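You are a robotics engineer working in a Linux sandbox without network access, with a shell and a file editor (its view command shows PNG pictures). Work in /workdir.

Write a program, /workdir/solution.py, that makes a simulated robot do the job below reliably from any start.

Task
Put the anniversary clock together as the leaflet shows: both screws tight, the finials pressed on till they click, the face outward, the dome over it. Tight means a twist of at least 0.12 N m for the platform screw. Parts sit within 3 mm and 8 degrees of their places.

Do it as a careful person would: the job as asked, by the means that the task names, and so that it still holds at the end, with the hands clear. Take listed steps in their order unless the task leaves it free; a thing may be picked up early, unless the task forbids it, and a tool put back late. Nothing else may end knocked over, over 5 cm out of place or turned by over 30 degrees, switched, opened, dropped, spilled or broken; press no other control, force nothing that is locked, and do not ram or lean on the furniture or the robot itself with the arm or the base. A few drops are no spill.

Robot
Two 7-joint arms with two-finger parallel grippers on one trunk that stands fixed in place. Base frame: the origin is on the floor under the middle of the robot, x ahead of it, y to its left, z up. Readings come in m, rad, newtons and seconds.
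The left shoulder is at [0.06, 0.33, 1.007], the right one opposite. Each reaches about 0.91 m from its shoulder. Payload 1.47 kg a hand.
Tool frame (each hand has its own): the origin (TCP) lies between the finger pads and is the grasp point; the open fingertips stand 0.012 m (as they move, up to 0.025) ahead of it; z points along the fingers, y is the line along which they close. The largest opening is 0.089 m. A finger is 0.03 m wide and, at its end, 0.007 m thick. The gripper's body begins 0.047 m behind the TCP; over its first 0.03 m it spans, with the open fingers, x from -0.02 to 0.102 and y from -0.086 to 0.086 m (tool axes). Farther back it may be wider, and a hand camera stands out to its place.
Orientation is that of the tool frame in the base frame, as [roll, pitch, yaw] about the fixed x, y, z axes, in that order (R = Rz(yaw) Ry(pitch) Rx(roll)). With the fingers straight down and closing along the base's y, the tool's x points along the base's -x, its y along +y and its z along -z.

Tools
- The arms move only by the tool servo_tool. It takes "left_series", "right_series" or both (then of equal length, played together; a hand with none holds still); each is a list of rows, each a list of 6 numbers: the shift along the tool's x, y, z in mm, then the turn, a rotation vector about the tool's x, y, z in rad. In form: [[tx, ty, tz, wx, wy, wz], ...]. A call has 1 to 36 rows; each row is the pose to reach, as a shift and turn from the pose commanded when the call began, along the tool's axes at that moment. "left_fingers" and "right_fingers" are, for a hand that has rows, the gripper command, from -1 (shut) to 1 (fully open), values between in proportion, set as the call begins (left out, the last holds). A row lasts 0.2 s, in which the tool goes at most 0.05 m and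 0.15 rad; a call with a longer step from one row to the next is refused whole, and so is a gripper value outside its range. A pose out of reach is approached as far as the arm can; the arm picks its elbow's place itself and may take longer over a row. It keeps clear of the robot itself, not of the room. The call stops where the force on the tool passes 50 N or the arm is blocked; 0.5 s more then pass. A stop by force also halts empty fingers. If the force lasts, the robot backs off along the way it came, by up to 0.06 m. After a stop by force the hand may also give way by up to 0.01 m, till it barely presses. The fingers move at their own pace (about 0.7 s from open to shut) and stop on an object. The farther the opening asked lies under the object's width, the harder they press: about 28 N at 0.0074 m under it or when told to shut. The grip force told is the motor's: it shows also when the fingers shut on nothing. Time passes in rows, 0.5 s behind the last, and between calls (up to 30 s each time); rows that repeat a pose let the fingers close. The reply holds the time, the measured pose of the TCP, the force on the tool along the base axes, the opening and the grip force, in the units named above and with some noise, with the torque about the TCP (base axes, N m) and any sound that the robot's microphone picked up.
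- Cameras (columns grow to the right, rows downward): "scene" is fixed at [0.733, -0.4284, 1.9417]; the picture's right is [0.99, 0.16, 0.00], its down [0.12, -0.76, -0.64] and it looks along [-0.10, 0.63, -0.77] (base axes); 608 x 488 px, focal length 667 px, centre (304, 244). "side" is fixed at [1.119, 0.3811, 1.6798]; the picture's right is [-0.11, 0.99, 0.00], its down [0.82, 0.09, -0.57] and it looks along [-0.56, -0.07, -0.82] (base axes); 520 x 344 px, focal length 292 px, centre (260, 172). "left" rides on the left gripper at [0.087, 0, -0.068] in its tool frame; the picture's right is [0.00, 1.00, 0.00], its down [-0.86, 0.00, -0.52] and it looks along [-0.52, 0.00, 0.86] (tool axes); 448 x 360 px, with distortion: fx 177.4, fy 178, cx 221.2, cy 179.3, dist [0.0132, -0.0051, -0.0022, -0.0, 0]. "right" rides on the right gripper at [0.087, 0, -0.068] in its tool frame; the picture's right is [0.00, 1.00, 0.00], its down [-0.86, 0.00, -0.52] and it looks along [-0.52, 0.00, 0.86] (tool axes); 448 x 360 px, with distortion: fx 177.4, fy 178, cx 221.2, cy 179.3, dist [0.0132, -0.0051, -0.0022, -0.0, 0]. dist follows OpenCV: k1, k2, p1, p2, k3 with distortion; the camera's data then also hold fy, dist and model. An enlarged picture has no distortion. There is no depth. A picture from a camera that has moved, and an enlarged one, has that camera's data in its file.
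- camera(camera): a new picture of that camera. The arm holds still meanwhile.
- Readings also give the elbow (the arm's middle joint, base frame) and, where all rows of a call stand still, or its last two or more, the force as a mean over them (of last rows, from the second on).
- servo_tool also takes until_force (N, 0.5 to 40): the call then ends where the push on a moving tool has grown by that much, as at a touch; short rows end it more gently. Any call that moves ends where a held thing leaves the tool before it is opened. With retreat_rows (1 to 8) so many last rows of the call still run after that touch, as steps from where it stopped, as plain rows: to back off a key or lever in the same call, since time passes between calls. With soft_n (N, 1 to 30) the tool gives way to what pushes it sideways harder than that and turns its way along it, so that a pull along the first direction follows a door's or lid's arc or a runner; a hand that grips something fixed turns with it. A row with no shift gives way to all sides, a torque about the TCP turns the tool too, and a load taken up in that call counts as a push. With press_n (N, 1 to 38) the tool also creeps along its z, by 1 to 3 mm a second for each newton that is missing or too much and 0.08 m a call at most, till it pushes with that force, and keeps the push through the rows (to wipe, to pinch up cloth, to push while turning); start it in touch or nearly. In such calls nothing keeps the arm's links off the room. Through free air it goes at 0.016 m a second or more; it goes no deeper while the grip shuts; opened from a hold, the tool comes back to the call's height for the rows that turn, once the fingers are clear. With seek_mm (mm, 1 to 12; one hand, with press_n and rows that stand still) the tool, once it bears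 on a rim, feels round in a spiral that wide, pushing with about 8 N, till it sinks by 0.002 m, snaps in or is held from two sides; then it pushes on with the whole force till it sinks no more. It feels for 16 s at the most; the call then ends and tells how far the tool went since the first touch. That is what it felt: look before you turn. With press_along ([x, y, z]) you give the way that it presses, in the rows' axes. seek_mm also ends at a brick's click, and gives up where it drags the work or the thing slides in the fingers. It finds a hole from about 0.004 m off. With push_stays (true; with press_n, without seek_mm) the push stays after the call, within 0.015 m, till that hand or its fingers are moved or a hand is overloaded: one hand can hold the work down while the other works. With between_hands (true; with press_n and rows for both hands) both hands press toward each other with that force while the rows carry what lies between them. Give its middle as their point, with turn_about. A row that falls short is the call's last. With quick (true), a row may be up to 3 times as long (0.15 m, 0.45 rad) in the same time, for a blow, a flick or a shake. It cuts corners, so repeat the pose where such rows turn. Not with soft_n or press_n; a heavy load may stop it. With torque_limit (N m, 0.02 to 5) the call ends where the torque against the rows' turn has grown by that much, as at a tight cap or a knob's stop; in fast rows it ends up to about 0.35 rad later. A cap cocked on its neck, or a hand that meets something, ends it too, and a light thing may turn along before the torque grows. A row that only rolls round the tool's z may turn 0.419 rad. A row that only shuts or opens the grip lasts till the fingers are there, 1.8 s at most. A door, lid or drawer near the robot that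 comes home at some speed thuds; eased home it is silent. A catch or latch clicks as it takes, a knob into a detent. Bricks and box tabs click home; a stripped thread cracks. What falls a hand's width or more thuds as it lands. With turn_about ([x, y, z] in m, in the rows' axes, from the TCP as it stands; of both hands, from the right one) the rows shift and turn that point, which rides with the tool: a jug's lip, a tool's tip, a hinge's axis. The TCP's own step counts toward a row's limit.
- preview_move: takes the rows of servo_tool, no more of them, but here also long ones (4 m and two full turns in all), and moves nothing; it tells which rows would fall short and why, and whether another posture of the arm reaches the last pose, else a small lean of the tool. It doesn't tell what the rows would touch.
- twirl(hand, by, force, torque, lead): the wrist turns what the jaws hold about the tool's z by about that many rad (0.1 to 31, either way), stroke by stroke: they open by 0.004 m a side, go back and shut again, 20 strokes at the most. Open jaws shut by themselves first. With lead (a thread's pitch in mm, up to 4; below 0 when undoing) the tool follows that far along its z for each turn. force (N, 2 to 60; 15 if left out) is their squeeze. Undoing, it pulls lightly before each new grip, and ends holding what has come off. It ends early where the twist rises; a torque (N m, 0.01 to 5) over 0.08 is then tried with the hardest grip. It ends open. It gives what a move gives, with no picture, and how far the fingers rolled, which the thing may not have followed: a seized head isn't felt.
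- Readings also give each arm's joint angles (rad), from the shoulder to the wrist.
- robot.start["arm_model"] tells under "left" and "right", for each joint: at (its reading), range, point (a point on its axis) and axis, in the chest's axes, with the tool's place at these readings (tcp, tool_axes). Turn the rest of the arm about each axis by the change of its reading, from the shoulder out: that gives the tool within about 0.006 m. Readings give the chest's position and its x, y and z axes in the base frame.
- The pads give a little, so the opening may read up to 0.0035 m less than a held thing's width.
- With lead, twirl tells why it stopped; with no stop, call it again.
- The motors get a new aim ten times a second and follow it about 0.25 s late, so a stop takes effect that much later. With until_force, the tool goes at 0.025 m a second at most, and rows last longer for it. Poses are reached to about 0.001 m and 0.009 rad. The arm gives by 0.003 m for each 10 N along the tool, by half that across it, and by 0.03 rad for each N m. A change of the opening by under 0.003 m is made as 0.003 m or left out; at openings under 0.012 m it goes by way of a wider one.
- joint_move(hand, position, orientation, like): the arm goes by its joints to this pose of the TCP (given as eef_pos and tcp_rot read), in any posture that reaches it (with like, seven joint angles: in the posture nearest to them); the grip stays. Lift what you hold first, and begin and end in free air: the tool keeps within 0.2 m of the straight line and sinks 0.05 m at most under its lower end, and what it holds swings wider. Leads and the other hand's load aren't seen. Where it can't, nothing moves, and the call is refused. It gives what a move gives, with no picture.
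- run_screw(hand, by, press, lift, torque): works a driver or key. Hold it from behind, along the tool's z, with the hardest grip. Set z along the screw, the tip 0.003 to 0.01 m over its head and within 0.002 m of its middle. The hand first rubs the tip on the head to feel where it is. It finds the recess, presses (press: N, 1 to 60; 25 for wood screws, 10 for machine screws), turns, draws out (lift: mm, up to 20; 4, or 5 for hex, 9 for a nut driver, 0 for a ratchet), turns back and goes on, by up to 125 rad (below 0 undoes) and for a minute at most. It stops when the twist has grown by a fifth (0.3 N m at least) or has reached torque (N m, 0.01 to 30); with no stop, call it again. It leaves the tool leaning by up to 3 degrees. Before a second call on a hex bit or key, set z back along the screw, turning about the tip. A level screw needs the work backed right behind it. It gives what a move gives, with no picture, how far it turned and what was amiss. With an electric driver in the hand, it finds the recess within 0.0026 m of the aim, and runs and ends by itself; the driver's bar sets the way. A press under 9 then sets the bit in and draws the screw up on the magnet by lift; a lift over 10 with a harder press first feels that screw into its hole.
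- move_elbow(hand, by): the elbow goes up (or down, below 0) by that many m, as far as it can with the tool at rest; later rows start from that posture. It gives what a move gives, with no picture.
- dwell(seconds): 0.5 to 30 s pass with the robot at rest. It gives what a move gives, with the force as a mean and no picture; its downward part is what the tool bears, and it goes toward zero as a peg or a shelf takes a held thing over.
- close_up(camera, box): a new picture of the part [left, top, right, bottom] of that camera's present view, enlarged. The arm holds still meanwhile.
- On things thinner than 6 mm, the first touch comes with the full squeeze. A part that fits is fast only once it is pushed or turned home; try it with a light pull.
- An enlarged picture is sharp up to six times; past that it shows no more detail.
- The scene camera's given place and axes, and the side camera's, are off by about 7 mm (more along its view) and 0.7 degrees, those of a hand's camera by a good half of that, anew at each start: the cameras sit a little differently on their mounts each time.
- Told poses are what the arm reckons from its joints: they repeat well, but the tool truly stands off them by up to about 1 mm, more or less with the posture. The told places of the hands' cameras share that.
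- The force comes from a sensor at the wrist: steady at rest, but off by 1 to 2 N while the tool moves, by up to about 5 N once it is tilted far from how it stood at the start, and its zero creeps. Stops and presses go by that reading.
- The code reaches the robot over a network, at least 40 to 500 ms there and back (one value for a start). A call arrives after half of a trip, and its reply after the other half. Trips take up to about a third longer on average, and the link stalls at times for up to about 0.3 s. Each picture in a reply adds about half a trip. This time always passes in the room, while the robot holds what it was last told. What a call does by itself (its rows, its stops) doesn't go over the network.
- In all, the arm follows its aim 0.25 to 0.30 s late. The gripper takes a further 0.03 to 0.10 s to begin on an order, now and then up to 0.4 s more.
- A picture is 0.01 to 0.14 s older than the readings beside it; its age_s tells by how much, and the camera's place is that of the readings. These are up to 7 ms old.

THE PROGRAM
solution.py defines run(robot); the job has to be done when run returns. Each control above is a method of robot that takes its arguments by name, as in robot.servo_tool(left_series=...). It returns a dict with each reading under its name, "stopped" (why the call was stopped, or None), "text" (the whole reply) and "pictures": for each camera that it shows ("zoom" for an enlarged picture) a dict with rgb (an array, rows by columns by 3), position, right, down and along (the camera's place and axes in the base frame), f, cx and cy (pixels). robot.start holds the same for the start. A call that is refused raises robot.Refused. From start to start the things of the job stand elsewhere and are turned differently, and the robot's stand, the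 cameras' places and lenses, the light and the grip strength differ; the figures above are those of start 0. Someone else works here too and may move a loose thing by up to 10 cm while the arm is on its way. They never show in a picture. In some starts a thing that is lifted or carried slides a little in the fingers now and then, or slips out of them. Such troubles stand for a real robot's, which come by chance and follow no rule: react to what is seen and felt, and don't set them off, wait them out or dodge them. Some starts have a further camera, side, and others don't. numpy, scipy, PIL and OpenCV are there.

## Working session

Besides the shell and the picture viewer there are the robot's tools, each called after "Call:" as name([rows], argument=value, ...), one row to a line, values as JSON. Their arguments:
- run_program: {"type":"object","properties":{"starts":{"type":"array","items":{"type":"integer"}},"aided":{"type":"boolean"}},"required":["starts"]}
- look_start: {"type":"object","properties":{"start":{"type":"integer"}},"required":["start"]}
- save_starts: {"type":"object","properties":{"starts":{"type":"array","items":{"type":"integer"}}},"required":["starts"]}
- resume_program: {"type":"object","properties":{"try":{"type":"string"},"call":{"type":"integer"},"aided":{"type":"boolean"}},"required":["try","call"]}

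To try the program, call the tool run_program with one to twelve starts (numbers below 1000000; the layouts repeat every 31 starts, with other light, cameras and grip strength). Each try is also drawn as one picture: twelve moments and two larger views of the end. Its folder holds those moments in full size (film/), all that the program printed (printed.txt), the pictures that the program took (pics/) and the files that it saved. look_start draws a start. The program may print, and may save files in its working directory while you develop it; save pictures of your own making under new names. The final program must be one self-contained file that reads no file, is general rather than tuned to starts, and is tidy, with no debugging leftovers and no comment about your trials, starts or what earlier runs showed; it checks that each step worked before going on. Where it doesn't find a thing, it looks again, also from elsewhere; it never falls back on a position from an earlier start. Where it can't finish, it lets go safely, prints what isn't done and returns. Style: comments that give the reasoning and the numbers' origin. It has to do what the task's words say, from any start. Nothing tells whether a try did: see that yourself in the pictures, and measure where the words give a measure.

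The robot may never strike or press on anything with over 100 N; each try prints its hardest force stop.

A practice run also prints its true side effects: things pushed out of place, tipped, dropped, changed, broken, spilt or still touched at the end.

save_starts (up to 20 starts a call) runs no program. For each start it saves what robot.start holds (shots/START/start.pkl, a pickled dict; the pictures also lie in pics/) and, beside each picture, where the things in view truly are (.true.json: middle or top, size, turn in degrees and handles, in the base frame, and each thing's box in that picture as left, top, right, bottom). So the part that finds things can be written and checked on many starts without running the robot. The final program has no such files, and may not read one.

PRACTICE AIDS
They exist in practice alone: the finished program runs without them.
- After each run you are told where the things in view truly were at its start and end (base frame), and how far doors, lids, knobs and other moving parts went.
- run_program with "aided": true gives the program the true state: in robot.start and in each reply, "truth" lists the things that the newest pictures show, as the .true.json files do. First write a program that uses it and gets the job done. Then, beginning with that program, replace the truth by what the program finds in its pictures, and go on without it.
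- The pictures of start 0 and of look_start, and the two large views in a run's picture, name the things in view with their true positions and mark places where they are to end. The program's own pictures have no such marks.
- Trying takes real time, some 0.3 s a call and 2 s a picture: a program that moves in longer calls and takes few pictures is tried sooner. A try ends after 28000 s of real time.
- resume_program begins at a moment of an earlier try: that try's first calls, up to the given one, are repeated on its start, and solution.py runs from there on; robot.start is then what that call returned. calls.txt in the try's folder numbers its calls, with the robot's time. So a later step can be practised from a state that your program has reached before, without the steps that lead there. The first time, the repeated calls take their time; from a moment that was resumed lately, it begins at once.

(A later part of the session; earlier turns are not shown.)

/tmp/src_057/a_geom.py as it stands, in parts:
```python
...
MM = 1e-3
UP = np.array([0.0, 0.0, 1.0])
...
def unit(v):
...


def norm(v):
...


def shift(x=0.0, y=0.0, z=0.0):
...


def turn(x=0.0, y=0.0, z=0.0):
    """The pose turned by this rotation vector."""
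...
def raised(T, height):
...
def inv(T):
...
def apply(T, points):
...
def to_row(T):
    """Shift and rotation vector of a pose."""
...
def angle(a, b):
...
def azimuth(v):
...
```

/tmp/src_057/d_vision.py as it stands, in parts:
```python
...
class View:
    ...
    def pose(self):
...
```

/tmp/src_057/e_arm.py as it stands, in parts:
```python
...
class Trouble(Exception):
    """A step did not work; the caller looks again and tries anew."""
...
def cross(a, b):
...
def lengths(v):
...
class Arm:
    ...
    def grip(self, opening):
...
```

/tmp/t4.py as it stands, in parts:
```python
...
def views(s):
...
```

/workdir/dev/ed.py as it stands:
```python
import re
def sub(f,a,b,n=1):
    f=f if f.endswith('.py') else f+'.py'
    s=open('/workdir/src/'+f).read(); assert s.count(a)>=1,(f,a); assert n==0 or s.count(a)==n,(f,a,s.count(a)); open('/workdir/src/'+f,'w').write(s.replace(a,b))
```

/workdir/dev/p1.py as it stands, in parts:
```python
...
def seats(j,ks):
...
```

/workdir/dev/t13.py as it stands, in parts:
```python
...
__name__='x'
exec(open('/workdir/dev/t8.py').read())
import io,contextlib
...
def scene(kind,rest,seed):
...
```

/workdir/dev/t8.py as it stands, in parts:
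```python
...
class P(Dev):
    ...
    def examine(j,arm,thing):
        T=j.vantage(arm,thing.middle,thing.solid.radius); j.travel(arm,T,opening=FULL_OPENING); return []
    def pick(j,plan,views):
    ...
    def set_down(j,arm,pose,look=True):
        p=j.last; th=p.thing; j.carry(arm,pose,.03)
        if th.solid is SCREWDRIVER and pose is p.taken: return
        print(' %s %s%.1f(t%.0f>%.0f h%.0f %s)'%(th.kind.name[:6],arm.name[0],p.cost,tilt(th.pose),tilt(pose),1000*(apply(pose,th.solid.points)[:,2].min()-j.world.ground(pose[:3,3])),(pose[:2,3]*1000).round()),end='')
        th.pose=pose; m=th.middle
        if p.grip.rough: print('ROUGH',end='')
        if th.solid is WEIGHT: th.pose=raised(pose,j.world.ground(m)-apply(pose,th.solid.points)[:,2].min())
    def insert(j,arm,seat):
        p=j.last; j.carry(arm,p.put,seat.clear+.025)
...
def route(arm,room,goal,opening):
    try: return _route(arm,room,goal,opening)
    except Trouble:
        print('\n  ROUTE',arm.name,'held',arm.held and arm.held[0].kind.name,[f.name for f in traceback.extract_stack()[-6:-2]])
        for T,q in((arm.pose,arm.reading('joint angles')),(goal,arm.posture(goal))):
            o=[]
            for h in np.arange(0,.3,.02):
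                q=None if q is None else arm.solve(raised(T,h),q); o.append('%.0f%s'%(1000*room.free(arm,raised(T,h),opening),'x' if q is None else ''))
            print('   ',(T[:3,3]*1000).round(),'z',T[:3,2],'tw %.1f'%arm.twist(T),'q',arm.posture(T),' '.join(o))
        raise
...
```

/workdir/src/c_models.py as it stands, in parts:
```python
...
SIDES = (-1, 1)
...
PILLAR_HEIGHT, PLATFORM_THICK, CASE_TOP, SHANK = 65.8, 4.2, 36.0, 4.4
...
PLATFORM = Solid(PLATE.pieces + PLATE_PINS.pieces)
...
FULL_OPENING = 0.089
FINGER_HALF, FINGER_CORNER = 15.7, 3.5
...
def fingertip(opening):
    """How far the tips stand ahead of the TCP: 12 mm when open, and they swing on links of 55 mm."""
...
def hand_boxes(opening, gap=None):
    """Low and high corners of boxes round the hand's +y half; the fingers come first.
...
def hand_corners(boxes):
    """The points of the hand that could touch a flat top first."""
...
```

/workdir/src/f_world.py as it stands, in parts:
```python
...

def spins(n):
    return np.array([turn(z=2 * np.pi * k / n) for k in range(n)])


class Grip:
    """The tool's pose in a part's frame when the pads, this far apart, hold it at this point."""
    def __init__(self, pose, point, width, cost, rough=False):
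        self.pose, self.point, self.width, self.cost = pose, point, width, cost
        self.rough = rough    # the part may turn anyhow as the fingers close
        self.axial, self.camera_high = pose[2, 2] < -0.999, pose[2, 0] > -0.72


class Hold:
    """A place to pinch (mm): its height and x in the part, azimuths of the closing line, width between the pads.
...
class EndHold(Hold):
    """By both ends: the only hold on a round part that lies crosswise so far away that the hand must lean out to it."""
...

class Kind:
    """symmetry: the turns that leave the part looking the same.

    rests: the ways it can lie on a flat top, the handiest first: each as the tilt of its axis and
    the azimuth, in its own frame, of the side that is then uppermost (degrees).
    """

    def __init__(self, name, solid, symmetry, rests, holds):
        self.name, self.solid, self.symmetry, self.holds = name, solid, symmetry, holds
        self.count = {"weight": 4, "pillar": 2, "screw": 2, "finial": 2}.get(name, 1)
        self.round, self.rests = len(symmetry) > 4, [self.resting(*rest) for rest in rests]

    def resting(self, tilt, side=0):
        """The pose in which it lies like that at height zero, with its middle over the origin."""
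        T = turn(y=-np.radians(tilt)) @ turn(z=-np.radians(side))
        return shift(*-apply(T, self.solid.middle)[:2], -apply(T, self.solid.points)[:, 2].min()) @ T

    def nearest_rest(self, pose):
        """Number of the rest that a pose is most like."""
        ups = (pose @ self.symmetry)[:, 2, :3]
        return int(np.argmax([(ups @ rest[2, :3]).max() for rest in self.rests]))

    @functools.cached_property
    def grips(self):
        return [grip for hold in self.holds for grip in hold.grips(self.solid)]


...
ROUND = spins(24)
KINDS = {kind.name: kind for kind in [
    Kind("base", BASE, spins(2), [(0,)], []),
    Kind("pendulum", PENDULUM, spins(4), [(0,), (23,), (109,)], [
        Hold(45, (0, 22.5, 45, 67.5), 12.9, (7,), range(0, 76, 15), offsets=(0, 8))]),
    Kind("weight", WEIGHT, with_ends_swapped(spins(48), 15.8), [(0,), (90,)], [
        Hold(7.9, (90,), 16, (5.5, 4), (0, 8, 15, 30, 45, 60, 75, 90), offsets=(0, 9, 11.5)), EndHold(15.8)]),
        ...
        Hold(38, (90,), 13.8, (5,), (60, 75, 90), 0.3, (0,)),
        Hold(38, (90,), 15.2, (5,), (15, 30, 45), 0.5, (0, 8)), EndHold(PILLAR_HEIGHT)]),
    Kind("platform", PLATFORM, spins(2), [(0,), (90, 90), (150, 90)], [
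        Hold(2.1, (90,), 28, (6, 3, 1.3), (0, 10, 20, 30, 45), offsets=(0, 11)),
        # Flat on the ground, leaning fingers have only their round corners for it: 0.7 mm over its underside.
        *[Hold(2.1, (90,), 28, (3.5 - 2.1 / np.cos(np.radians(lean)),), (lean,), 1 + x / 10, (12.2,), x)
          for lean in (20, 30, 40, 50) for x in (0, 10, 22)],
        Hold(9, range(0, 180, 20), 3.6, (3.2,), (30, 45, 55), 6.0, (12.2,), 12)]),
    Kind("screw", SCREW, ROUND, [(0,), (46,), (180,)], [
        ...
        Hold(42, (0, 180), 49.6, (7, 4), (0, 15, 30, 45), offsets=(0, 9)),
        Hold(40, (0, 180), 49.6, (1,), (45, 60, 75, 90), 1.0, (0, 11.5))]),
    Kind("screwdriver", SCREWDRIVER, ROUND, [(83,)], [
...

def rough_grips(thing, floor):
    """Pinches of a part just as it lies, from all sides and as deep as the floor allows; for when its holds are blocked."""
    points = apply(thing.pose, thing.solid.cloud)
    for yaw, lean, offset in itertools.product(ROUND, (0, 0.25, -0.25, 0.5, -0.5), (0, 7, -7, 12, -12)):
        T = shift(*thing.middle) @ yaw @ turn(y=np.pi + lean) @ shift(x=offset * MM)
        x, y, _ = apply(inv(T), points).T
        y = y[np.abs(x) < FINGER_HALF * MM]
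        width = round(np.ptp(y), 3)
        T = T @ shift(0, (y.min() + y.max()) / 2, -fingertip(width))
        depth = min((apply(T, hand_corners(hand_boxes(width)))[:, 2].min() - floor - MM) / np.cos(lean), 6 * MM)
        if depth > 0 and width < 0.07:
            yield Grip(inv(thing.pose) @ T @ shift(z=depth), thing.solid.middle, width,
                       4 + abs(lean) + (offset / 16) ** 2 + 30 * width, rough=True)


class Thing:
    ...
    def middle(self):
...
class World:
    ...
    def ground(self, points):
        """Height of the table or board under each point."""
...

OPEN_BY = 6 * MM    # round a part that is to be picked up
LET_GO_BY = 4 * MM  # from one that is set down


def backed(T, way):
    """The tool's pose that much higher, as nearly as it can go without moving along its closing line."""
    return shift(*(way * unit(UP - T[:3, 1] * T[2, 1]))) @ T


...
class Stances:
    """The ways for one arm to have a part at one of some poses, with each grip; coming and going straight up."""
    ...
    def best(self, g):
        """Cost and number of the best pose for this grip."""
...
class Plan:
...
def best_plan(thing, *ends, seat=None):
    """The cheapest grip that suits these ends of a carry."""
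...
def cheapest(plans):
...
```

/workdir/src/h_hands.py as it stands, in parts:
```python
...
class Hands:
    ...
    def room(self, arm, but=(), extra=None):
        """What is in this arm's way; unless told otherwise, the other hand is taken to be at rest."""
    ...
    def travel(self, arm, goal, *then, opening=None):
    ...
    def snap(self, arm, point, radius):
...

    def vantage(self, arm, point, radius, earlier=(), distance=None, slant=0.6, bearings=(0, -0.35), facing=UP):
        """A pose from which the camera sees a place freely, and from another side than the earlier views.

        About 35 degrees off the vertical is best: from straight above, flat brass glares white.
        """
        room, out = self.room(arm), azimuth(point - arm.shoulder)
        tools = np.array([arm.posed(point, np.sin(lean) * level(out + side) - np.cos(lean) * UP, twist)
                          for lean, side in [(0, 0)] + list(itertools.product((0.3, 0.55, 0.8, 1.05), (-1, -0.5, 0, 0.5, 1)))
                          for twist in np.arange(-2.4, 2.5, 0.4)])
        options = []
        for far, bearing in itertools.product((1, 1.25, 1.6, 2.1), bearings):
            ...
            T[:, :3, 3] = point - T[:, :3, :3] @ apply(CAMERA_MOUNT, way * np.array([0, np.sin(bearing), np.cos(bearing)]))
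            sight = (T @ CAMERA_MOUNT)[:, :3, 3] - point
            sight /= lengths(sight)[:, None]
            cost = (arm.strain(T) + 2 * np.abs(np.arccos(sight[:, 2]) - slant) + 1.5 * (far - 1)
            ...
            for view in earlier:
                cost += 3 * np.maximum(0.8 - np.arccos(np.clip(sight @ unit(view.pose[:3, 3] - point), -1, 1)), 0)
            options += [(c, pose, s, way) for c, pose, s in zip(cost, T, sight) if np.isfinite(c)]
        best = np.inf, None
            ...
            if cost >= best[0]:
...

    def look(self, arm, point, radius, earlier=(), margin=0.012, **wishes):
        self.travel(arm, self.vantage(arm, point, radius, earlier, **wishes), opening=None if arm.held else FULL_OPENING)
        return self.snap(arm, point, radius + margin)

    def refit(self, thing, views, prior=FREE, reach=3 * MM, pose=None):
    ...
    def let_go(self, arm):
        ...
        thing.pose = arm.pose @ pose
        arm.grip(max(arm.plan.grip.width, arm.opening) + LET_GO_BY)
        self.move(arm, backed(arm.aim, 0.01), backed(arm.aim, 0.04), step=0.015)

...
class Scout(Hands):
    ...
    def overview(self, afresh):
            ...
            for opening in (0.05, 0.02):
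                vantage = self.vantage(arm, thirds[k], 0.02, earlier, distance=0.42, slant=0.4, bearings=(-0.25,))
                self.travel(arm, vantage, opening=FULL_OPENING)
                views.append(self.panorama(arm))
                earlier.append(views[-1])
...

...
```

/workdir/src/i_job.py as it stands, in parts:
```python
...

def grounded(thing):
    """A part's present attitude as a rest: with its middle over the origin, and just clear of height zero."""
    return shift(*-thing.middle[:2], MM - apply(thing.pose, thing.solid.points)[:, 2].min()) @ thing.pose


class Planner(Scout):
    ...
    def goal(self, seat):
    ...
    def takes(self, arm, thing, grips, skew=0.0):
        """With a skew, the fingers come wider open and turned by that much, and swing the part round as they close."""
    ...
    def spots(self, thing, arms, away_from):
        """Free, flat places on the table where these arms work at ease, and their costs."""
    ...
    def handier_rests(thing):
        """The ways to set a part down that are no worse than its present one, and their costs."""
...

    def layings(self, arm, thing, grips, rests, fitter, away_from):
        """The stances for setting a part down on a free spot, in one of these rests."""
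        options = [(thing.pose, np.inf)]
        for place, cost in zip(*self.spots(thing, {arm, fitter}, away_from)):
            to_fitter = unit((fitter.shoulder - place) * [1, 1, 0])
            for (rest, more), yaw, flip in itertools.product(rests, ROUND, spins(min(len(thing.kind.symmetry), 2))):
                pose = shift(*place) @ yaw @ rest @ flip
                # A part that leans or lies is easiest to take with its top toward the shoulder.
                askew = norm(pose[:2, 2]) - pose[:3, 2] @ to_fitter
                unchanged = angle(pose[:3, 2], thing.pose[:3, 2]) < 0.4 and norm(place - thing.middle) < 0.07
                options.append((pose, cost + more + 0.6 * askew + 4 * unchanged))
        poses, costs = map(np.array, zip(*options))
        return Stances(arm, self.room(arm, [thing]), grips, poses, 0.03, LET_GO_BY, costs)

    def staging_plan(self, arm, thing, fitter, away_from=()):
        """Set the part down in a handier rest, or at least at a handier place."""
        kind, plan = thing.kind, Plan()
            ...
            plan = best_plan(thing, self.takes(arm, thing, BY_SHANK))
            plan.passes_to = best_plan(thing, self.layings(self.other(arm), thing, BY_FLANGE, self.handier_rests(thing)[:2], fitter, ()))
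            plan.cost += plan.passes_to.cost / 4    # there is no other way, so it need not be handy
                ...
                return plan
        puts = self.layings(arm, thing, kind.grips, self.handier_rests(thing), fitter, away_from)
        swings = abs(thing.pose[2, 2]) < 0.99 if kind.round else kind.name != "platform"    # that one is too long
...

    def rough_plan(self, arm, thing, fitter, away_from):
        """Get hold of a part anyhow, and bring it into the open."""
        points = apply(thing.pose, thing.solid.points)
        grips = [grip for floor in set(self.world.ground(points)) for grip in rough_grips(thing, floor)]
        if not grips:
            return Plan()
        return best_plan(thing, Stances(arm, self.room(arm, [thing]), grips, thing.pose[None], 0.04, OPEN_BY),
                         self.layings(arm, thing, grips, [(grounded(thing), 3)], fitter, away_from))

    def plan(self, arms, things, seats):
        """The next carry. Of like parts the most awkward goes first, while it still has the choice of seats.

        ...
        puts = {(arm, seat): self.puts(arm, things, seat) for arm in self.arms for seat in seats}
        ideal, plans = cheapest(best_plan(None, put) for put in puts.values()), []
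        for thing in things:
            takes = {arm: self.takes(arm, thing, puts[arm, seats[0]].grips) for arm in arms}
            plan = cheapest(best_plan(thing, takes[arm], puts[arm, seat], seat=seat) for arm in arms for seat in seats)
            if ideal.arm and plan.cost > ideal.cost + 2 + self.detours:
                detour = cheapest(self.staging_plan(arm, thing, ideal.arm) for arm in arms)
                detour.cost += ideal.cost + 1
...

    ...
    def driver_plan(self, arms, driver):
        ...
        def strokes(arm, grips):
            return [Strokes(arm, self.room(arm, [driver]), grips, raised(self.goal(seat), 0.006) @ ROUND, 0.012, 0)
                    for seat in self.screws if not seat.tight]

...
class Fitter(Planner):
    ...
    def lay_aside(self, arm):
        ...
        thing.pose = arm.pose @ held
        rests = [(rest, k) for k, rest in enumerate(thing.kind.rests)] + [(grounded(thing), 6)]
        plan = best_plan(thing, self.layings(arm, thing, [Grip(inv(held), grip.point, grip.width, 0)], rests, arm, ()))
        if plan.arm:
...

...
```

```bash
cd /workdir; export OMP_NUM_THREADS=1 OPENBLAS_NUM_THREADS=1; python - <<'E'
exec(open('/workdir/dev/ed.py').read())
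sub('f_world','''class Kind:
''','''def by_corner(height, azimuths, width, over, tilt, leans, cost, x=0):
    """Holds for a part that lies with its axis so tilted and the place so high over the ground.

    Leaning fingers reach that low only with their round corners.
    """
    above = over - FINGER_CORNER - np.clip(0.2 * over + 0.28, 0.7, 2)
    return [Hold(height, azimuths, width, (FINGER_CORNER + above * np.cos(slant),), (lean,), cost,
                 (FINGER_HALF - FINGER_CORNER - above * np.sin(slant),), x)
            for lean in leans for slant in [np.radians(abs(tilt - lean))]]


class Kind:
''')
sub('f_world','''range(0, 76, 15), offsets=(0, 8))]),''','''range(0, 76, 15), offsets=(0, 8)),
        *by_corner(45, (0,), 12.9, 8.6, 109, (45, 50, 60, 68, 75, 90, 109), 0.3)]),''')
sub('f_world','''        Hold(38, (90,), 15.2, (5,), (15, 30, 45), 0.5, (0, 8)), EndHold(PILLAR_HEIGHT)]),''','''        *by_corner(38, (90,), 15.2, 7.9, 90, (30, 38, 45, 53), 0.3), EndHold(PILLAR_HEIGHT)]),''')
sub('f_world','''        # Flat on the ground, leaning fingers have only their round corners for it: 0.7 mm over its underside.
        *[Hold(2.1, (90,), 28, (3.5 - 2.1 / np.cos(np.radians(lean)),), (lean,), 1 + x / 10, (12.2,), x)
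          for lean in (20, 30, 40, 50) for x in (0, 10, 22)],
''','''        *[hold for x in (0, 10, 22) for hold in by_corner(2.1, (90,), 28, 2.1, 0, (20, 30, 40, 50), 0.9 + x / 10, x)],
''')
sub('f_world','''        Hold(40, (0, 180), 49.6, (1,), (45, 60, 75, 90), 1.0, (0, 11.5))]),''','''        *by_corner(36, (0, 180), 49.6, 1.5, 90, (27, 35, 45, 60, 90), 0.5)]),''')
sub('f_world','''def rough_grips(thing, floor):
    """Pinches of a part just as it lies, from all sides and as deep as the floor allows; for when its holds are blocked."""
    points = apply(thing.pose, thing.solid.cloud)
    for yaw, lean, offset in itertools.product(ROUND, (0, 0.25, -0.25, 0.5, -0.5), (0, 7, -7, 12, -12)):
        T = shift(*thing.middle) @ yaw @ turn(y=np.pi + lean) @ shift(x=offset * MM)
        x, y, _ = apply(inv(T), points).T
        y = y[np.abs(x) < FINGER_HALF * MM]
        width = round(np.ptp(y), 3)
        T = T @ shift(0, (y.min() + y.max()) / 2, -fingertip(width))
        depth = min((apply(T, hand_corners(hand_boxes(width)))[:, 2].min() - floor - MM) / np.cos(lean), 6 * MM)
        if depth > 0 and width < 0.07:
            yield Grip(inv(thing.pose) @ T @ shift(z=depth), thing.solid.middle, width,
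                       4 + abs(lean) + (offset / 16) ** 2 + 30 * width, rough=True)
''','''def rough_grips(thing, floor, places, yaws, leans):
    """Pinches of a part just as it lies, as deep as the floor allows; for when its holds are blocked."""
    points, own = apply(thing.pose, thing.solid.cloud), turn(z=azimuth(thing.pose[:3, 0]))
    for place, yaw, lean, offset in itertools.product(places, yaws, {s * a for a in leans for s in SIDES}, (0, 7, -7, 12, -12)):
        T = shift(*apply(thing.pose, place)) @ own @ yaw @ turn(y=np.pi + lean) @ shift(x=offset * MM)
        x, y, _ = apply(inv(T), points).T
        y = y[np.abs(x) < FINGER_HALF * MM]
        width = round(np.ptp(y), 3)
        T = T @ shift(0, (y.min() + y.max()) / 2, -fingertip(width))
        depth = min((apply(T, hand_corners(hand_boxes(width))[:20 * 1])[:, 2].min() - floor - 0.8 * MM) / np.cos(lean), 6 * MM)
        if depth > 0 and width < 0.07:
            yield Grip(inv(thing.pose) @ T @ shift(z=depth), place, width,
                       4 + abs(lean) + (offset / 16) ** 2 + 30 * width, rough=True)
'''.replace('[:20 * 1]',''))
sub('i_job','''def grounded(thing):
    """A part's present attitude as a rest: with its middle over the origin, and just clear of height zero."""
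    return shift(*-thing.middle[:2], MM - apply(thing.pose, thing.solid.points)[:, 2].min()) @ thing.pose
''','''def grounded(solid, pose):
    """A part's attitude as a rest: with its middle over the origin, and just clear of height zero."""
    return shift(*-apply(pose, solid.middle)[:2], MM - apply(pose, solid.points)[:, 2].min()) @ pose


def topples(pose):
    """Ways to stand a platform that has fallen over on an end or an edge, so that it tips onto its flat underside."""
    along = unit(pose[:3, 0] * [1, 1, 0])
    swings = [0.45 * along] + [by * np.cross(UP, along) for by in (1.85, 2.0, 2.15)]
    for T in (grounded(PLATFORM, turn(*s * by) @ pose) for by in swings for s in SIDES):
        if T[2, 2] > 0.2:    # it falls away from its pins, and is to land in the middle of its spot
            yield shift(*0.65 * apply(T, PLATFORM.middle)[2] * unit(T[:3, 2] * [1, 1, 0])) @ T, 1 - 2 * T[2, 2]
''')
sub('i_job','''        return Stances(arm, self.room(arm, [thing]), grips, poses, 0.03, LET_GO_BY, costs)''','''        return Stances(arm, self.room(arm, [thing]), grips, poses, 0.03, grips[0].let_go_by, costs)''')
sub('i_job','''        points = apply(thing.pose, thing.solid.points)
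        grips = [grip for floor in set(self.world.ground(points)) for grip in rough_grips(thing, floor)]
        if not grips:
            return Plan()
        return best_plan(thing, Stances(arm, self.room(arm, [thing]), grips, thing.pose[None], 0.04, OPEN_BY),
                         self.layings(arm, thing, grips, [(grounded(thing), 3)], fitter, away_from))
''','''        floors, rests = set(self.world.ground(apply(thing.pose, thing.solid.points))), [(grounded(thing.solid, thing.pose), 3)]
        choice = [thing.solid.middle], ROUND, (0, 0.25, 0.5)
        if thing.solid is PLATFORM:
            choice = [thing.solid.middle + [x, 0, 0] for x in (0, -0.036, 0.036)], spins(2), (0, 0.3, 0.55, 0.8, 0.95, 1.1)
            rests += list(topples(thing.pose)) if thing.kind.nearest_rest(thing.pose) else []
        grips = [grip for floor in floors for grip in rough_grips(thing, floor, *choice)]
        if not grips:
            return Plan()
        return best_plan(thing, Stances(arm, self.room(arm, [thing]), grips, thing.pose[None], 0.04, OPEN_BY),
                         self.layings(arm, thing, grips, rests, fitter, away_from))
''')
sub('i_job','''[(grounded(thing), 6)]''','''[(grounded(thing.solid, thing.pose), 6)]''')
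sub('f_world','''        self.rough = rough    # the part may turn anyhow as the fingers close
''','''        self.rough = rough    # the part may turn anyhow as the fingers close, and tip over as they open
        self.let_go_by = 0.02 if rough else LET_GO_BY
''')
sub('f_world','''OPEN_BY = 6 * MM    # round a part that is to be picked up
LET_GO_BY = 4 * MM  # from one that is set down


def backed''','''def backed''')
sub('f_world','''def spins(n):''','''OPEN_BY = 6 * MM    # round a part that is to be picked up
LET_GO_BY = 4 * MM  # from one that is set down


def spins(n):''')
sub('h_hands','''arm.opening) + LET_GO_BY)''','''arm.opening) + arm.plan.grip.let_go_by)''')
sub('i_job','''raised(self.goal(seat), 0.006) @ ROUND, 0.012, 0)''','''raised(self.goal(seat), 0.006) @ ROUND, 0.026, 0)''')
# several vantages
sub('h_hands','''    def vantage(self, arm, point, radius, earlier=(), distance=None, slant=0.6, bearings=(0, -0.35), facing=UP):
        """A pose from which the camera sees a place freely, and from another side than the earlier views.
''','''    def vantage(self, arm, point, radius, earlier, barred, distance=None, slant=0.6, bearings=(0, -0.35), facing=UP):
        """A pose from which the camera sees a place freely, from another side than the earlier views, and unlike the barred ones.
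''')
sub('h_hands','''            options += [(c, pose, s, way)''','''            for other in barred:
                cost += 5 * np.maximum(1 - lengths((T - other)[:, :3, 3]) / 0.1, 0)
            options += [(c, pose, s, way)''')
sub('h_hands','''    def look(self, arm, point, radius, earlier=(), margin=0.012, **wishes):
        self.travel(arm, self.vantage(arm, point, radius, earlier, **wishes), opening=None if arm.held else FULL_OPENING)
        return self.snap(arm, point, radius + margin)
''','''    def take_post(self, arm, point, radius, earlier, **wishes):
        barred = []
        for _ in range(4):
            barred.append(self.vantage(arm, point, radius, earlier, barred, **wishes))
            with contextlib.suppress(NoWay):
                return self.travel(arm, barred[-1], opening=None if arm.held else FULL_OPENING)
        raise Trouble("no way to a place to look from")

    def look(self, arm, point, radius, earlier=(), **wishes):
        self.take_post(arm, point, radius, earlier, **wishes)
        return self.snap(arm, point, radius + 0.012)
''')
sub('h_hands','''                vantage = self.vantage(arm, thirds[k], 0.02, earlier, distance=0.42, slant=0.4, bearings=(-0.25,))
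                self.travel(arm, vantage, opening=FULL_OPENING)
''','''                self.take_post(arm, thirds[k], 0.02, earlier, distance=0.42, slant=0.4, bearings=(-0.25,))
''')
E
grep -n "margin=\|vantage(" src/*.py dev/t8.py dev/e_*.py | cut -c1-140
sed -i 's/T=j.vantage(arm,thing.middle,thing.solid.radius); j.travel(arm,T,opening=FULL_OPENING); return \[\]/j.take_post(arm,thing.middle,thing.solid.radius,()); return []/' dev/t8.py
python - <<'E'
s=open('/workdir/dev/t8.py').read()
s=s.replace("""        if p.grip.rough: print('ROUGH',end='')
""","""        if p.grip.rough: print('ROUGH',end='')
        if p.grip.rough and th.solid is PLATFORM and .19<pose[2,2]<.9: th.pose=shift(*m[:2],j.world.ground(m))@turn(z=azimuth(pose[:3,0]))@th.kind.rests[0]
""").replace("""        print('\\n  ROUTE',""","""        if not os.environ.get('ROUTE'): print(' noway',end=''); raise
        print('\\n  ROUTE',""")
open('/workdir/dev/t8.py','w').write(s)
E
cat > /tmp/r1.sh <<'E'
python dev/t13.py pillar 1 10; python dev/t13.py pendulum 2 8;  python dev/t13.py face 0,1 6
E
cat > /tmp/r2.sh <<'E'
python dev/t13.py platform 1,2 8
E
(timeout 560 bash /tmp/r1.sh > /tmp/o1 2>&1 &  timeout 560 bash /tmp/r2.sh > /tmp/o2 2>&1; wait); cut -c1-200 /tmp/o1 /tmp/o2
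```

```text
src/d_vision.py:36:    def inside(self, pixels, margin=0):
src/g_find.py:34:def paint(image, pixels, value, margin=0):
src/g_find.py:126:    def explain(self, thing, margin=2 * MM):
src/h_hands.py:88:    def vantage(self, arm, point, radius, earlier, barred, distance=None, slant=0.6, bearings=(0, -0.35), facing=UP):
src/h_hands.py:129:            barred.append(self.vantage(arm, point, radius, earlier, barred, **wishes))
dev/t8.py:10:        T=j.vantage(arm,thing.middle,thing.solid.radius); j.travel(arm,T,opening=FULL_OPENING); return []
pillar 1 0 s0 [460. 490.]: pill l3.5  1s
pillar 1 1 s1 [644. 145.]: pill l3.3  1s
pillar 1 2 s2 [642. 384.]:  1s
pillar 1 3 s5 [711. 453.]:  1s
pillar 1 4 s6 [673. 194.]: pill l4.4  1s
pillar 1 5 s8 [594. 201.]:  1s
pillar 1 6 s9 [725. 183.]: pill l3.4  1s
pillar 1 7 s11 [621. 210.]:  1s
pillar 1 8 s12 [657. 380.]:  1s
pillar 1 9 s13 [260. 594.]: pill l3.3  1s
pendulum 2 0 s0 [426. 512.]: pend l3.5  2s
pendulum 2 1 s1 [689. 148.]: pendul l10.4(t109>109 h1 [604. 202.])ROUGH pend l3.5  13s
pendulum 2 2 s2 [732. 198.]: pendul l10.0(t109>109 h1 [653. -17.])ROUGH pendul l9.7(t109>109 h1 [661.  -4.])ROUGH  23s
pendulum 2 3 s5 [725. 165.]:  2s
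pendulum 2 4 s6 [714. 184.]: pendul l9.8(t109>109 h1 [653. 189.])ROUGH pendul r6.5(t109>0 h0 [616. -30.])  13s
pendulum 2 5 s8 [644. 206.]: pendul l10.3(t109>109 h1 [649. -47.])ROUGH pend r3.1  14s
pendulum 2 6 s9 [739.  55.]: pend l3.6  3s
pendulum 2 7 s11 [702. 132.]: pendul l9.7(t109>109 h1 [732. 178.])ROUGH pend l3.9  15s
face 0 0 s0 [424. 546.]: face l4.3  2s
face 0 1 s1 [725. 197.]: face l5.0(t90>90 h0 [724. 170.]) face l4.7(t90>90 h0 [764. 185.]) face l4.6(t90>90 h0 [764. 170.]) face l4.7(t90>90 h0 [764. 185.]) face l4.6(t90>90 h0 [764. 170.]) LOOP fit t
face 0 2 s2 [711.  89.]: face l8.3(t90>90 h0 [715. 373.]) face l4.9(t90>90 h0 [712. 387.]) face l4.9(t90>90 h0 [715. 373.]) face l4.9(t90>90 h0 [712. 387.]) face l4.9(t90>90 h0 [715. 373.]) LOOP fit t
face 0 3 s5 [633. 225.]: face l4.9(t90>90 h0 [768. 188.]) face l4.9(t90>90 h0 [768. 203.]) face l4.8(t90>90 h0 [768. 188.]) face l4.9(t90>90 h0 [768. 203.]) face l4.8(t90>90 h0 [768. 188.]) LOOP fit t
face 0 4 s6 [731. 173.]: face l5.6(t90>90 h0 [676. 368.]) face l5.2(t90>90 h0 [672. 382.]) face l5.2(t90>90 h0 [676. 368.]) face l5.2(t90>90 h0 [672. 382.]) face l5.2(t90>90 h0 [676. 368.]) LOOP fit t
face 0 5 s8 [701. 210.]: face l5.0(t90>90 h0 [674. 368.]) face l4.9(t90>90 h0 [671. 383.]) face l4.8(t90>90 h0 [674. 368.]) face l4.9(t90>90 h0 [671. 383.]) face l4.8(t90>90 h0 [674. 368.]) LOOP fit t
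face 1 0 s0 [424. 546.]: face l4.8  2s
face 1 1 s1 [725. 197.]: face l7.4(t90>90 h0 [724. 170.]) face l7.0(t90>90 h0 [764. 185.]) face l4.6  11s
face 1 2 s2 [711.  89.]: face l10.7(t90>90 h0 [715. 373.]) face l4.8  7s
face 1 3 s5 [633. 225.]: face l4.6  2s
face 1 4 s6 [731. 173.]: face l7.9(t90>90 h0 [676. 368.]) face l4.8  6s
face 1 5 s8 [701. 210.]: face l7.3(t90>90 h0 [674. 368.]) face l5.2  7s
platform 1 0 s0 [423. 582.]: platfo l7.4(t90>64 h1 [389. 880.])ROUGH  10s
platform 1 1 s1 [674. 147.]: platfo l7.9(t90>64 h1 [603. 176.])ROUGH  11s
platform 1 2 s2 [649. 246.]: platfo l8.0(t90>64 h1 [734.  20.])ROUGH  9s
platform 1 3 s5 [880. 472.]: **fit the platform (1 to go): no hand can take the platform as it lay**[880. 472. 754.] t90  9s
platform 1 4 s6 [680. 200.]: platfo l8.2(t90>64 h1 [611. 194.])ROUGH  9s
platform 1 5 s8 [671. 238.]: platfo l8.5(t90>64 h1 [776. 167.])ROUGH  8s
platform 1 6 s9 [785. 187.]: platfo l8.2(t90>64 h1 [767. 175.])ROUGH  9s
platform 1 7 s11 [707. 211.]: platfo l7.7(t90>64 h1 [761. 134.])ROUGH  9s
platform 2 0 s0 [423. 582.]: platfo l9.0(t150>76 h1 [515. 530.])ROUGH  13s
platform 2 1 s1 [674. 147.]: platfo l10.2(t150>76 h1 [748.  72.])ROUGH  14s
platform 2 2 s2 [697. 213.]: platfo l9.6(t150>76 h1 [745.  42.])ROUGH  12s
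platform 2 3 s5 [880. 472.]: **fit the platform (1 to go): no hand can take the platform as it lay**[880. 472. 746.] t150  12s
platform 2 4 s6 [680. 200.]: platfo l9.9(t150>76 h1 [601. 165.])ROUGH  12s
platform 2 5 s8 [702. 347.]: platfo l9.7(t150>76 h1 [776. 142.])ROUGH  13s
platform 2 6 s9 [785. 187.]: platfo l9.4(t150>76 h1 [757. 143.])ROUGH  11s
platform 2 7 s11 [699. 222.]: platfo l10.8(t150>150 h1 [734. 160.])ROUGH platfo l9.0(t150>76 h1 [788. 150.])ROUGH  27s
```

```bash
cd /workdir; export OMP_NUM_THREADS=1 OPENBLAS_NUM_THREADS=1; cat > /tmp/p.py <<'E'
NOMAIN=1
exec(open('/workdir/dev/t13.py').read())
K=KINDS['pendulum']; print([len(list(h.grips(K.solid))) for h in K.holds], apply(K.rests[2],[0,0,.045]), apply(K.rests[2],[[0,0,.0528],[0,0,.0625]]))
for p in K.solid.pieces: print((apply(K.rests[2],p.points)[:,2].min()*1000).round(1),end=' ')
j,s,th=scene('pendulum',2,1); print(th.pose[:3,2])
arm=j.arms[0]; G=[g for h in K.holds[1:] for g in h.grips(K.solid)]; t=j.takes(arm,th,G); p=j.layings(arm,th,G,j.handier_rests(th),arm,())
for g in range(len(G)): print((to_row(inv(G[g].pose))[:3]*1000).round(),G[g].pose[:3,2].round(2),round(G[g].cost,1),round(t.bound[g],1),round(t.best(g)[0],1),round(p.best(g)[0],1))
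E
python /tmp/p.py
```

```text
[132, 4, 4, 4, 4, 4, 4, 2] [-0.01  0.    0.01] [[-0.02  0.    0.01]
 [-0.03  0.    0.  ]]
17.1 0.9 0.9 10.2 0.8 2.3 0.0 0.0 30.1 30.1 [ 0.54 -0.77 -0.33]
[41.  0. 52.] [ 0.   -0.71 -0.71] 1.1 inf inf 0.5
[22. -0. 52.] [ 0.   -0.71 -0.71] 1.1 inf inf 0.5
[-22.   0.  52.] [-0.    0.71 -0.71] 1.1 inf inf 0.3
[-41.   0.  52.] [-0.    0.71 -0.71] 1.1 inf inf 0.3
[-25.   0.  49.] [-0.    0.77 -0.64] 1.2 inf inf 0.4
[-44.   0.  49.] [-0.    0.77 -0.64] 1.2 inf inf 0.4
[44.  0. 49.] [ 0.   -0.77 -0.64] 1.2 inf inf 0.5
[25. -0. 49.] [ 0.   -0.77 -0.64] 1.2 inf inf inf
[49. -0. 42.] [ 0.   -0.87 -0.5 ] 1.3 inf inf inf
[29. -0. 42.] [ 0.   -0.87 -0.5 ] 1.3 inf inf inf
[-29.   0.  42.] [-0.    0.87 -0.5 ] 1.3 inf inf 0.4
[-49.   0.  42.] [-0.    0.87 -0.5 ] 1.3 inf inf 0.4
[52.  0. 36.] [ 0.   -0.93 -0.37] 1.5 inf inf inf
[32.  0. 36.] [ 0.   -0.93 -0.37] 1.5 inf inf inf
[-32.   0.  36.] [-0.    0.93 -0.37] 1.5 inf inf 0.6
[-52.  -0.  36.] [-0.    0.93 -0.37] 1.5 inf inf 0.5
[-33.   0.  31.] [-0.    0.97 -0.26] 1.6 inf inf inf
[-54.   0.  31.] [-0.    0.97 -0.26] 1.6 inf inf 0.6
[54. -0. 31.] [ 0.   -0.97 -0.26] 1.6 inf inf inf
[33. -0. 31.] [ 0.   -0.97 -0.26] 1.6 inf inf inf
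[-34.   0.  19.] [-0.  1. -0.] 1.8 inf inf inf
[-56.  -0.  19.] [-0.  1. -0.] 1.8 inf inf inf
[56.  0. 19.] [ 0. -1.  0.] 1.8 inf inf inf
[34. -0. 19.] [ 0. -1.  0.] 1.8 inf inf inf
[55. -0.  4.] [ 0.   -0.95  0.33] 2.1 0.4 0.4 inf
[-55.   0.   4.] [-0.    0.95  0.33] 2.1 0.1 0.1 inf
```

```bash
cd /workdir; export OMP_NUM_THREADS=1 OPENBLAS_NUM_THREADS=1; python - <<'E'
exec(open('/workdir/dev/ed.py').read())
sub('f_world','12.9, 8.6, 109,','12.9, 7, 109,')
sub('i_job','''    def layings(self, arm, thing, grips, rests, fitter, away_from):
        """The stances for setting a part down on a free spot, in one of these rests."""
        options = [(thing.pose, np.inf)]
        for place, cost in zip(*self.spots(thing, {arm, fitter}, away_from)):
            to_fitter = unit((fitter.shoulder - place) * [1, 1, 0])
            for (rest, more), yaw, flip in itertools.product(rests, ROUND, spins(min(len(thing.kind.symmetry), 2))):
                pose = shift(*place) @ yaw @ rest @ flip
                # A part that leans or lies is easiest to take with its top toward the shoulder.
                askew = norm(pose[:2, 2]) - pose[:3, 2] @ to_fitter
                unchanged = angle(pose[:3, 2], thing.pose[:3, 2]) < 0.4 and norm(place - thing.middle) < 0.07
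                options.append((pose, cost + more + 0.6 * askew + 4 * unchanged))
        poses, costs = map(np.array, zip(*options))
        return Stances(arm, self.room(arm, [thing]), grips, poses, 0.03, grips[0].let_go_by, costs)

    def staging_plan(self, arm, thing, fitter, away_from=()):
''','''    def layings(self, arm, thing, grips, rests, fitter, away_from=(), onward=()):
        """The stances for setting a part down on a free spot, in one of these rests; onward are those at its seats."""
        kind, options = thing.kind, [(thing.pose, np.inf, 0, 0)]
        for place, cost in zip(*self.spots(thing, {arm, fitter}, away_from)):
            to_fitter = unit((fitter.shoulder - place) * [1, 1, 0])
            for (rest, more), yaw, flip in itertools.product(rests, ROUND, spins(2) if kind.round else kind.symmetry):
                pose = shift(*place) @ yaw @ rest @ flip
                # A part that leans or lies is easiest to stand up if its top is toward the shoulder.
                askew = norm(pose[:2, 2]) - pose[:3, 2] @ to_fitter
                unchanged = angle(pose[:3, 2], thing.pose[:3, 2]) < 0.4 and norm(place - thing.middle) < 0.07
                options.append((pose, cost + 4 * unchanged, more + 0.6 * askew, place[2] - self.world.table))
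        (poses, costs, awkward, heights), room = map(np.array, zip(*options)), self.room(arm, [thing])
        lying = poses[:, 2, 2] < 0.5
        if onward and lying.any():    # better still if it can go straight on to a seat from there
            alike = kind.symmetry[np.abs(kind.symmetry[:, 1, 1]) > 0.999] if kind.round else kind.symmetry
            awkward[lying] += 2
            low = poses[lying] - heights[lying, None, None] * (shift(z=1) - np.eye(4))
            for puts, like in itertools.product(onward, alike):
                takes = Stances(puts.arm, room, puts.grips, low @ like, 0.04, OPEN_BY)
                total = takes.rough + (puts.bound + [grip.cost for grip in puts.grips])[:, None]
                awkward[lying] = np.minimum(awkward[lying], total.min(0))
        return Stances(arm, room, grips, poses, 0.03, grips[0].let_go_by, costs + awkward)

    def staging_plan(self, arm, thing, fitter, away_from=(), onward=()):
''')
sub('i_job','''self.handier_rests(thing)[:2], fitter, ()))''','''self.handier_rests(thing)[:2], fitter))''')
sub('i_job','''self.handier_rests(thing), fitter, away_from)''','''self.handier_rests(thing), fitter, away_from, onward)''')
sub('i_job','''rests, arm, ()))''','''rests, arm))''')
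sub('i_job','''self.staging_plan(arm, thing, ideal.arm) for arm in arms)''','''self.staging_plan(arm, thing, ideal.arm, (), onward) for arm in arms)''')
sub('i_job','''        for thing in things:
            takes =''','''        onward = [puts[arm, ideal.seat or seats[0]] for arm in self.arms]
        for thing in things:
            takes =''')
sub('i_job','''cheapest(best_plan(None, put) for put in puts.values()), []''','''cheapest(best_plan(None, put, seat=seat) for (_, seat), put in puts.items()), []''')
E
cat > /tmp/r1.sh <<'E'
python dev/t13.py pendulum 2 10;  python dev/t13.py face 0,1 8; python dev/t13.py weight 1 10
E
cat > /tmp/r2.sh <<'E'
python dev/t13.py movement 1,2,3,4 5; python dev/t13.py finial 1 8
E
(timeout 560 bash /tmp/r1.sh > /tmp/o1 2>&1 &  timeout 560 bash /tmp/r2.sh > /tmp/o2 2>&1; wait); cut -c1-180 /tmp/o1 /tmp/o2
```

```text
pendulum 2 0 s0 [426. 512.]: pend l3.2  5s
pendulum 2 1 s1 [689. 148.]: pendul l6.1(t109>109 h0 [585. 150.]) pend l4.1  8s
pendulum 2 2 s2 [732. 198.]: pendul l8.7(t109>109 h0 [697. -10.]) pendul l5.2(t109>109 h0 [700.  12.])  23s
pendulum 2 3 s5 [725. 165.]:  4s
pendulum 2 4 s6 [714. 184.]: pendul l5.7(t109>109 h0 [655. 200.])  4s
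pendulum 2 5 s8 [644. 206.]: pendul l10.3(t109>109 h1 [649. -47.])ROUGH pend r3.1  27s
pendulum 2 6 s9 [739.  55.]: pend l3.6  5s
pendulum 2 7 s11 [702. 132.]: pendul l5.6(t109>109 h0 [753. 179.]) pendul l5.2(t109>109 h0 [740. 129.]) pend l4.5  10s
pendulum 2 8 s12 [571. 161.]:  3s
pendulum 2 9 s13 [453. 546.]: pendul l5.7(t109>109 h0 [533. 616.])  4s
face 0 0 s0 [424. 546.]: face l4.3  2s
face 0 1 s1 [725. 197.]: face l7.0(t90>90 h0 [724. 170.]) face l6.7(t90>90 h0 [764. 185.]) face l6.6(t90>90 h0 [764. 170.]) face l6.7(t90>90 h0 [764. 185.]) face l6.6(t90>90 h0 [76
face 0 2 s2 [711.  89.]: face l10.3(t90>90 h0 [715. 373.]) face l6.9(t90>90 h0 [712. 387.]) face l6.9(t90>90 h0 [715. 373.]) face l6.9(t90>90 h0 [712. 387.]) face l6.9(t90>90 h0 [7
face 0 3 s5 [633. 225.]: face l6.9(t90>90 h0 [768. 188.]) face l6.9(t90>90 h0 [768. 203.]) face l6.8(t90>90 h0 [768. 188.]) face l6.9(t90>90 h0 [768. 203.]) face l6.8(t90>90 h0 [76
face 0 4 s6 [731. 173.]: face l7.6(t90>90 h0 [676. 368.]) face l7.2(t90>90 h0 [672. 382.]) face l7.2(t90>90 h0 [676. 368.]) face l7.2(t90>90 h0 [672. 382.]) face l7.2(t90>90 h0 [67
face 0 5 s8 [701. 210.]: face l7.0(t90>90 h0 [674. 368.]) face l6.9(t90>90 h0 [671. 383.]) face l6.8(t90>90 h0 [674. 368.]) face l6.9(t90>90 h0 [671. 383.]) face l6.8(t90>90 h0 [67
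face 0 6 s9 [781.  99.]: face l10.2(t90>90 h0 [766. 181.]) face l7.0(t90>90 h0 [766. 196.]) face l6.9(t90>90 h0 [766. 181.]) face l7.0(t90>90 h0 [766. 196.]) face l6.9(t90>90 h0 [7
face 0 7 s11 [690. 164.]: face l7.1(t90>90 h0 [762. 159.]) face l6.8(t90>90 h0 [762. 174.]) face l6.8(t90>90 h0 [762. 159.]) face l6.8(t90>90 h0 [762. 174.]) face l6.8(t90>90 h0 [7
face 1 0 s0 [424. 546.]: face l4.8  2s
face 1 1 s1 [725. 197.]: face l7.3(t90>90 h0 [669. 185.]) face l7.2(t90>90 h0 [751. 153.]) face l4.3  13s
face 1 2 s2 [711.  89.]: face l10.7(t90>90 h0 [715. 373.]) face l4.8  9s
face 1 3 s5 [633. 225.]: face l4.6  2s
face 1 4 s6 [731. 173.]: face l7.9(t90>90 h0 [676. 368.]) face l4.8  7s
face 1 5 s8 [701. 210.]: face l7.5(t90>90 h0 [653. 396.]) face l4.3  8s
face 1 6 s9 [781.  99.]: face l10.5(t90>90 h0 [766. 181.]) face l4.4  9s
face 1 7 s11 [690. 164.]: face l4.6  2s
weight 1 0 s0 [388. 477.]:  5s
weight 1 1 s1 [658. 227.]:  7s
weight 1 2 s2 [587. 320.]:  6s
weight 1 3 s5 [523. 246.]:  5s
weight 1 4 s6 [689. 206.]: weight l4.6(t90>90 h0 [622. 208.]) weig r3.0  9s
weight 1 5 s8 [586. 169.]: weight l6.1(t90>90 h0 [573. -40.])  10s
weight 1 6 s9 [707. 196.]: weig l3.7  6s
weight 1 7 s11 [628. 152.]: weig l4.7  8s
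weight 1 8 s12 [598. 224.]:  5s
weight 1 9 s13 [381. 540.]: weight l4.6(t90>90 h0 [531. 618.]) weight l4.5(t90>90 h0 [517. 610.]) weight l4.5(t90>90 h0 [531. 618.]) weight l4.5(t90>90 h0 [517. 610.]) weight l4.5(
movement 1 0 s0 [575. 354.]: moveme l6.4(t90>90 h0 [616. 482.]) move l3.1  3s
movement 1 1 s1 [ 613. -276.]: dome l3.0(t0>0 h0 [643. 601.])  6s
movement 1 2 s2 [607.  27.]: noway noway moveme l10.5(t90>90 h1 [648. 370.])ROUGH moveme l6.0(t90>90 h0 [631. 403.])  13s
movement 1 3 s5 [ 692. -291.]: dome l3.2(t0>0 h0 [610. 607.]) moveme r6.5(t90>90 h0 [584. -16.])  7s
movement 1 4 s6 [775.  20.]: **fit the movement (1 to go): no hand can take the movement as it lay**[775.  20. 754.] t90  7s
movement 2 0 s0 [575. 354.]: noway noway moveme l4.8(t90>90 h0 [641. 470.]) moveme l4.2(t90>90 h0 [399. 878.])  6s
movement 2 1 s1 [ 644. -119.]: dome l3.0(t0>0 h0 [643. 601.])  7s
movement 2 2 s2 [607.  27.]: moveme l4.3(t90>90 h0 [694.  -5.]) moveme l4.0(t90>90 h0 [690.  16.])  2s
movement 2 3 s5 [ 692. -291.]: moveme r5.0(t90>90 h0 [593. -57.]) moveme l3.0(t90>0 h0 [740. 182.])  4s
movement 2 4 s6 [775.  20.]:  1s
movement 3 0 s0 [575. 354.]: noway noway moveme l4.8(t90>90 h0 [643. 463.]) moveme l4.2(t90>90 h0 [405. 875.])  6s
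movement 3 1 s1 [ 644. -119.]: dome l3.0(t0>0 h0 [643. 601.]) moveme r2.8(t90>0 h0 [ 696. -169.])  7s
movement 3 2 s2 [607.  27.]: moveme l4.8(t90>90 h0 [690. -11.]) moveme l4.0(t90>90 h0 [694.  10.])  2s
movement 3 3 s5 [ 692. -291.]: moveme r5.0(t90>90 h0 [586. -59.])  3s
movement 3 4 s6 [775.  20.]: moveme r3.1(t90>0 h0 [619. -29.])  2s
movement 4 0 s0 [575. 354.]: moveme l5.8(t101>101 h0 [627. 481.])  2s
movement 4 1 s1 [ 648. -238.]: moveme l5.2(t101>0 h0 [584. 176.])  3s
movement 4 2 s2 [607.  27.]: noway noway moveme l5.6(t101>101 h0 [691.  -7.])  4s
movement 4 3 s5 [ 692. -291.]: moveme r6.1(t101>101 h0 [599. -51.])  3s
movement 4 4 s6 [775.  20.]: **fit the movement (1 to go): no hand can take the movement as it lay**[775.  20. 754.] t101  9s
finial 1 0 s0 [558. 340.]: finial l4.7(t90>90 h0 [690. 314.]) finial l4.6(t90>90 h0 [644. 430.]) finial l4.6(t90>90 h0 [690. 314.]) finial l4.6(t90>90 h0 [644. 430.]) finial l4.6(t
finial 1 1 s1 [658. -31.]: dome r1.6(t0>0 h0 [ 734. -249.]) finial l6.9(t90>90 h0 [651. 202.])  11s
finial 1 2 s2 [ 629. -236.]:  2s
finial 1 3 s5 [ 526. -187.]:  3s
finial 1 4 s6 [ 658. -146.]: dome r2.5(t0>0 h0 [ 884. -309.])  10s
finial 1 5 s8 [577.   1.]:  3s
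finial 1 6 s9 [ 697. -216.]: dome r2.1(t0>0 h0 [ 754. -429.])  9s
finial 1 7 s11 [ 721. -266.]: fini r3.3  3s
```

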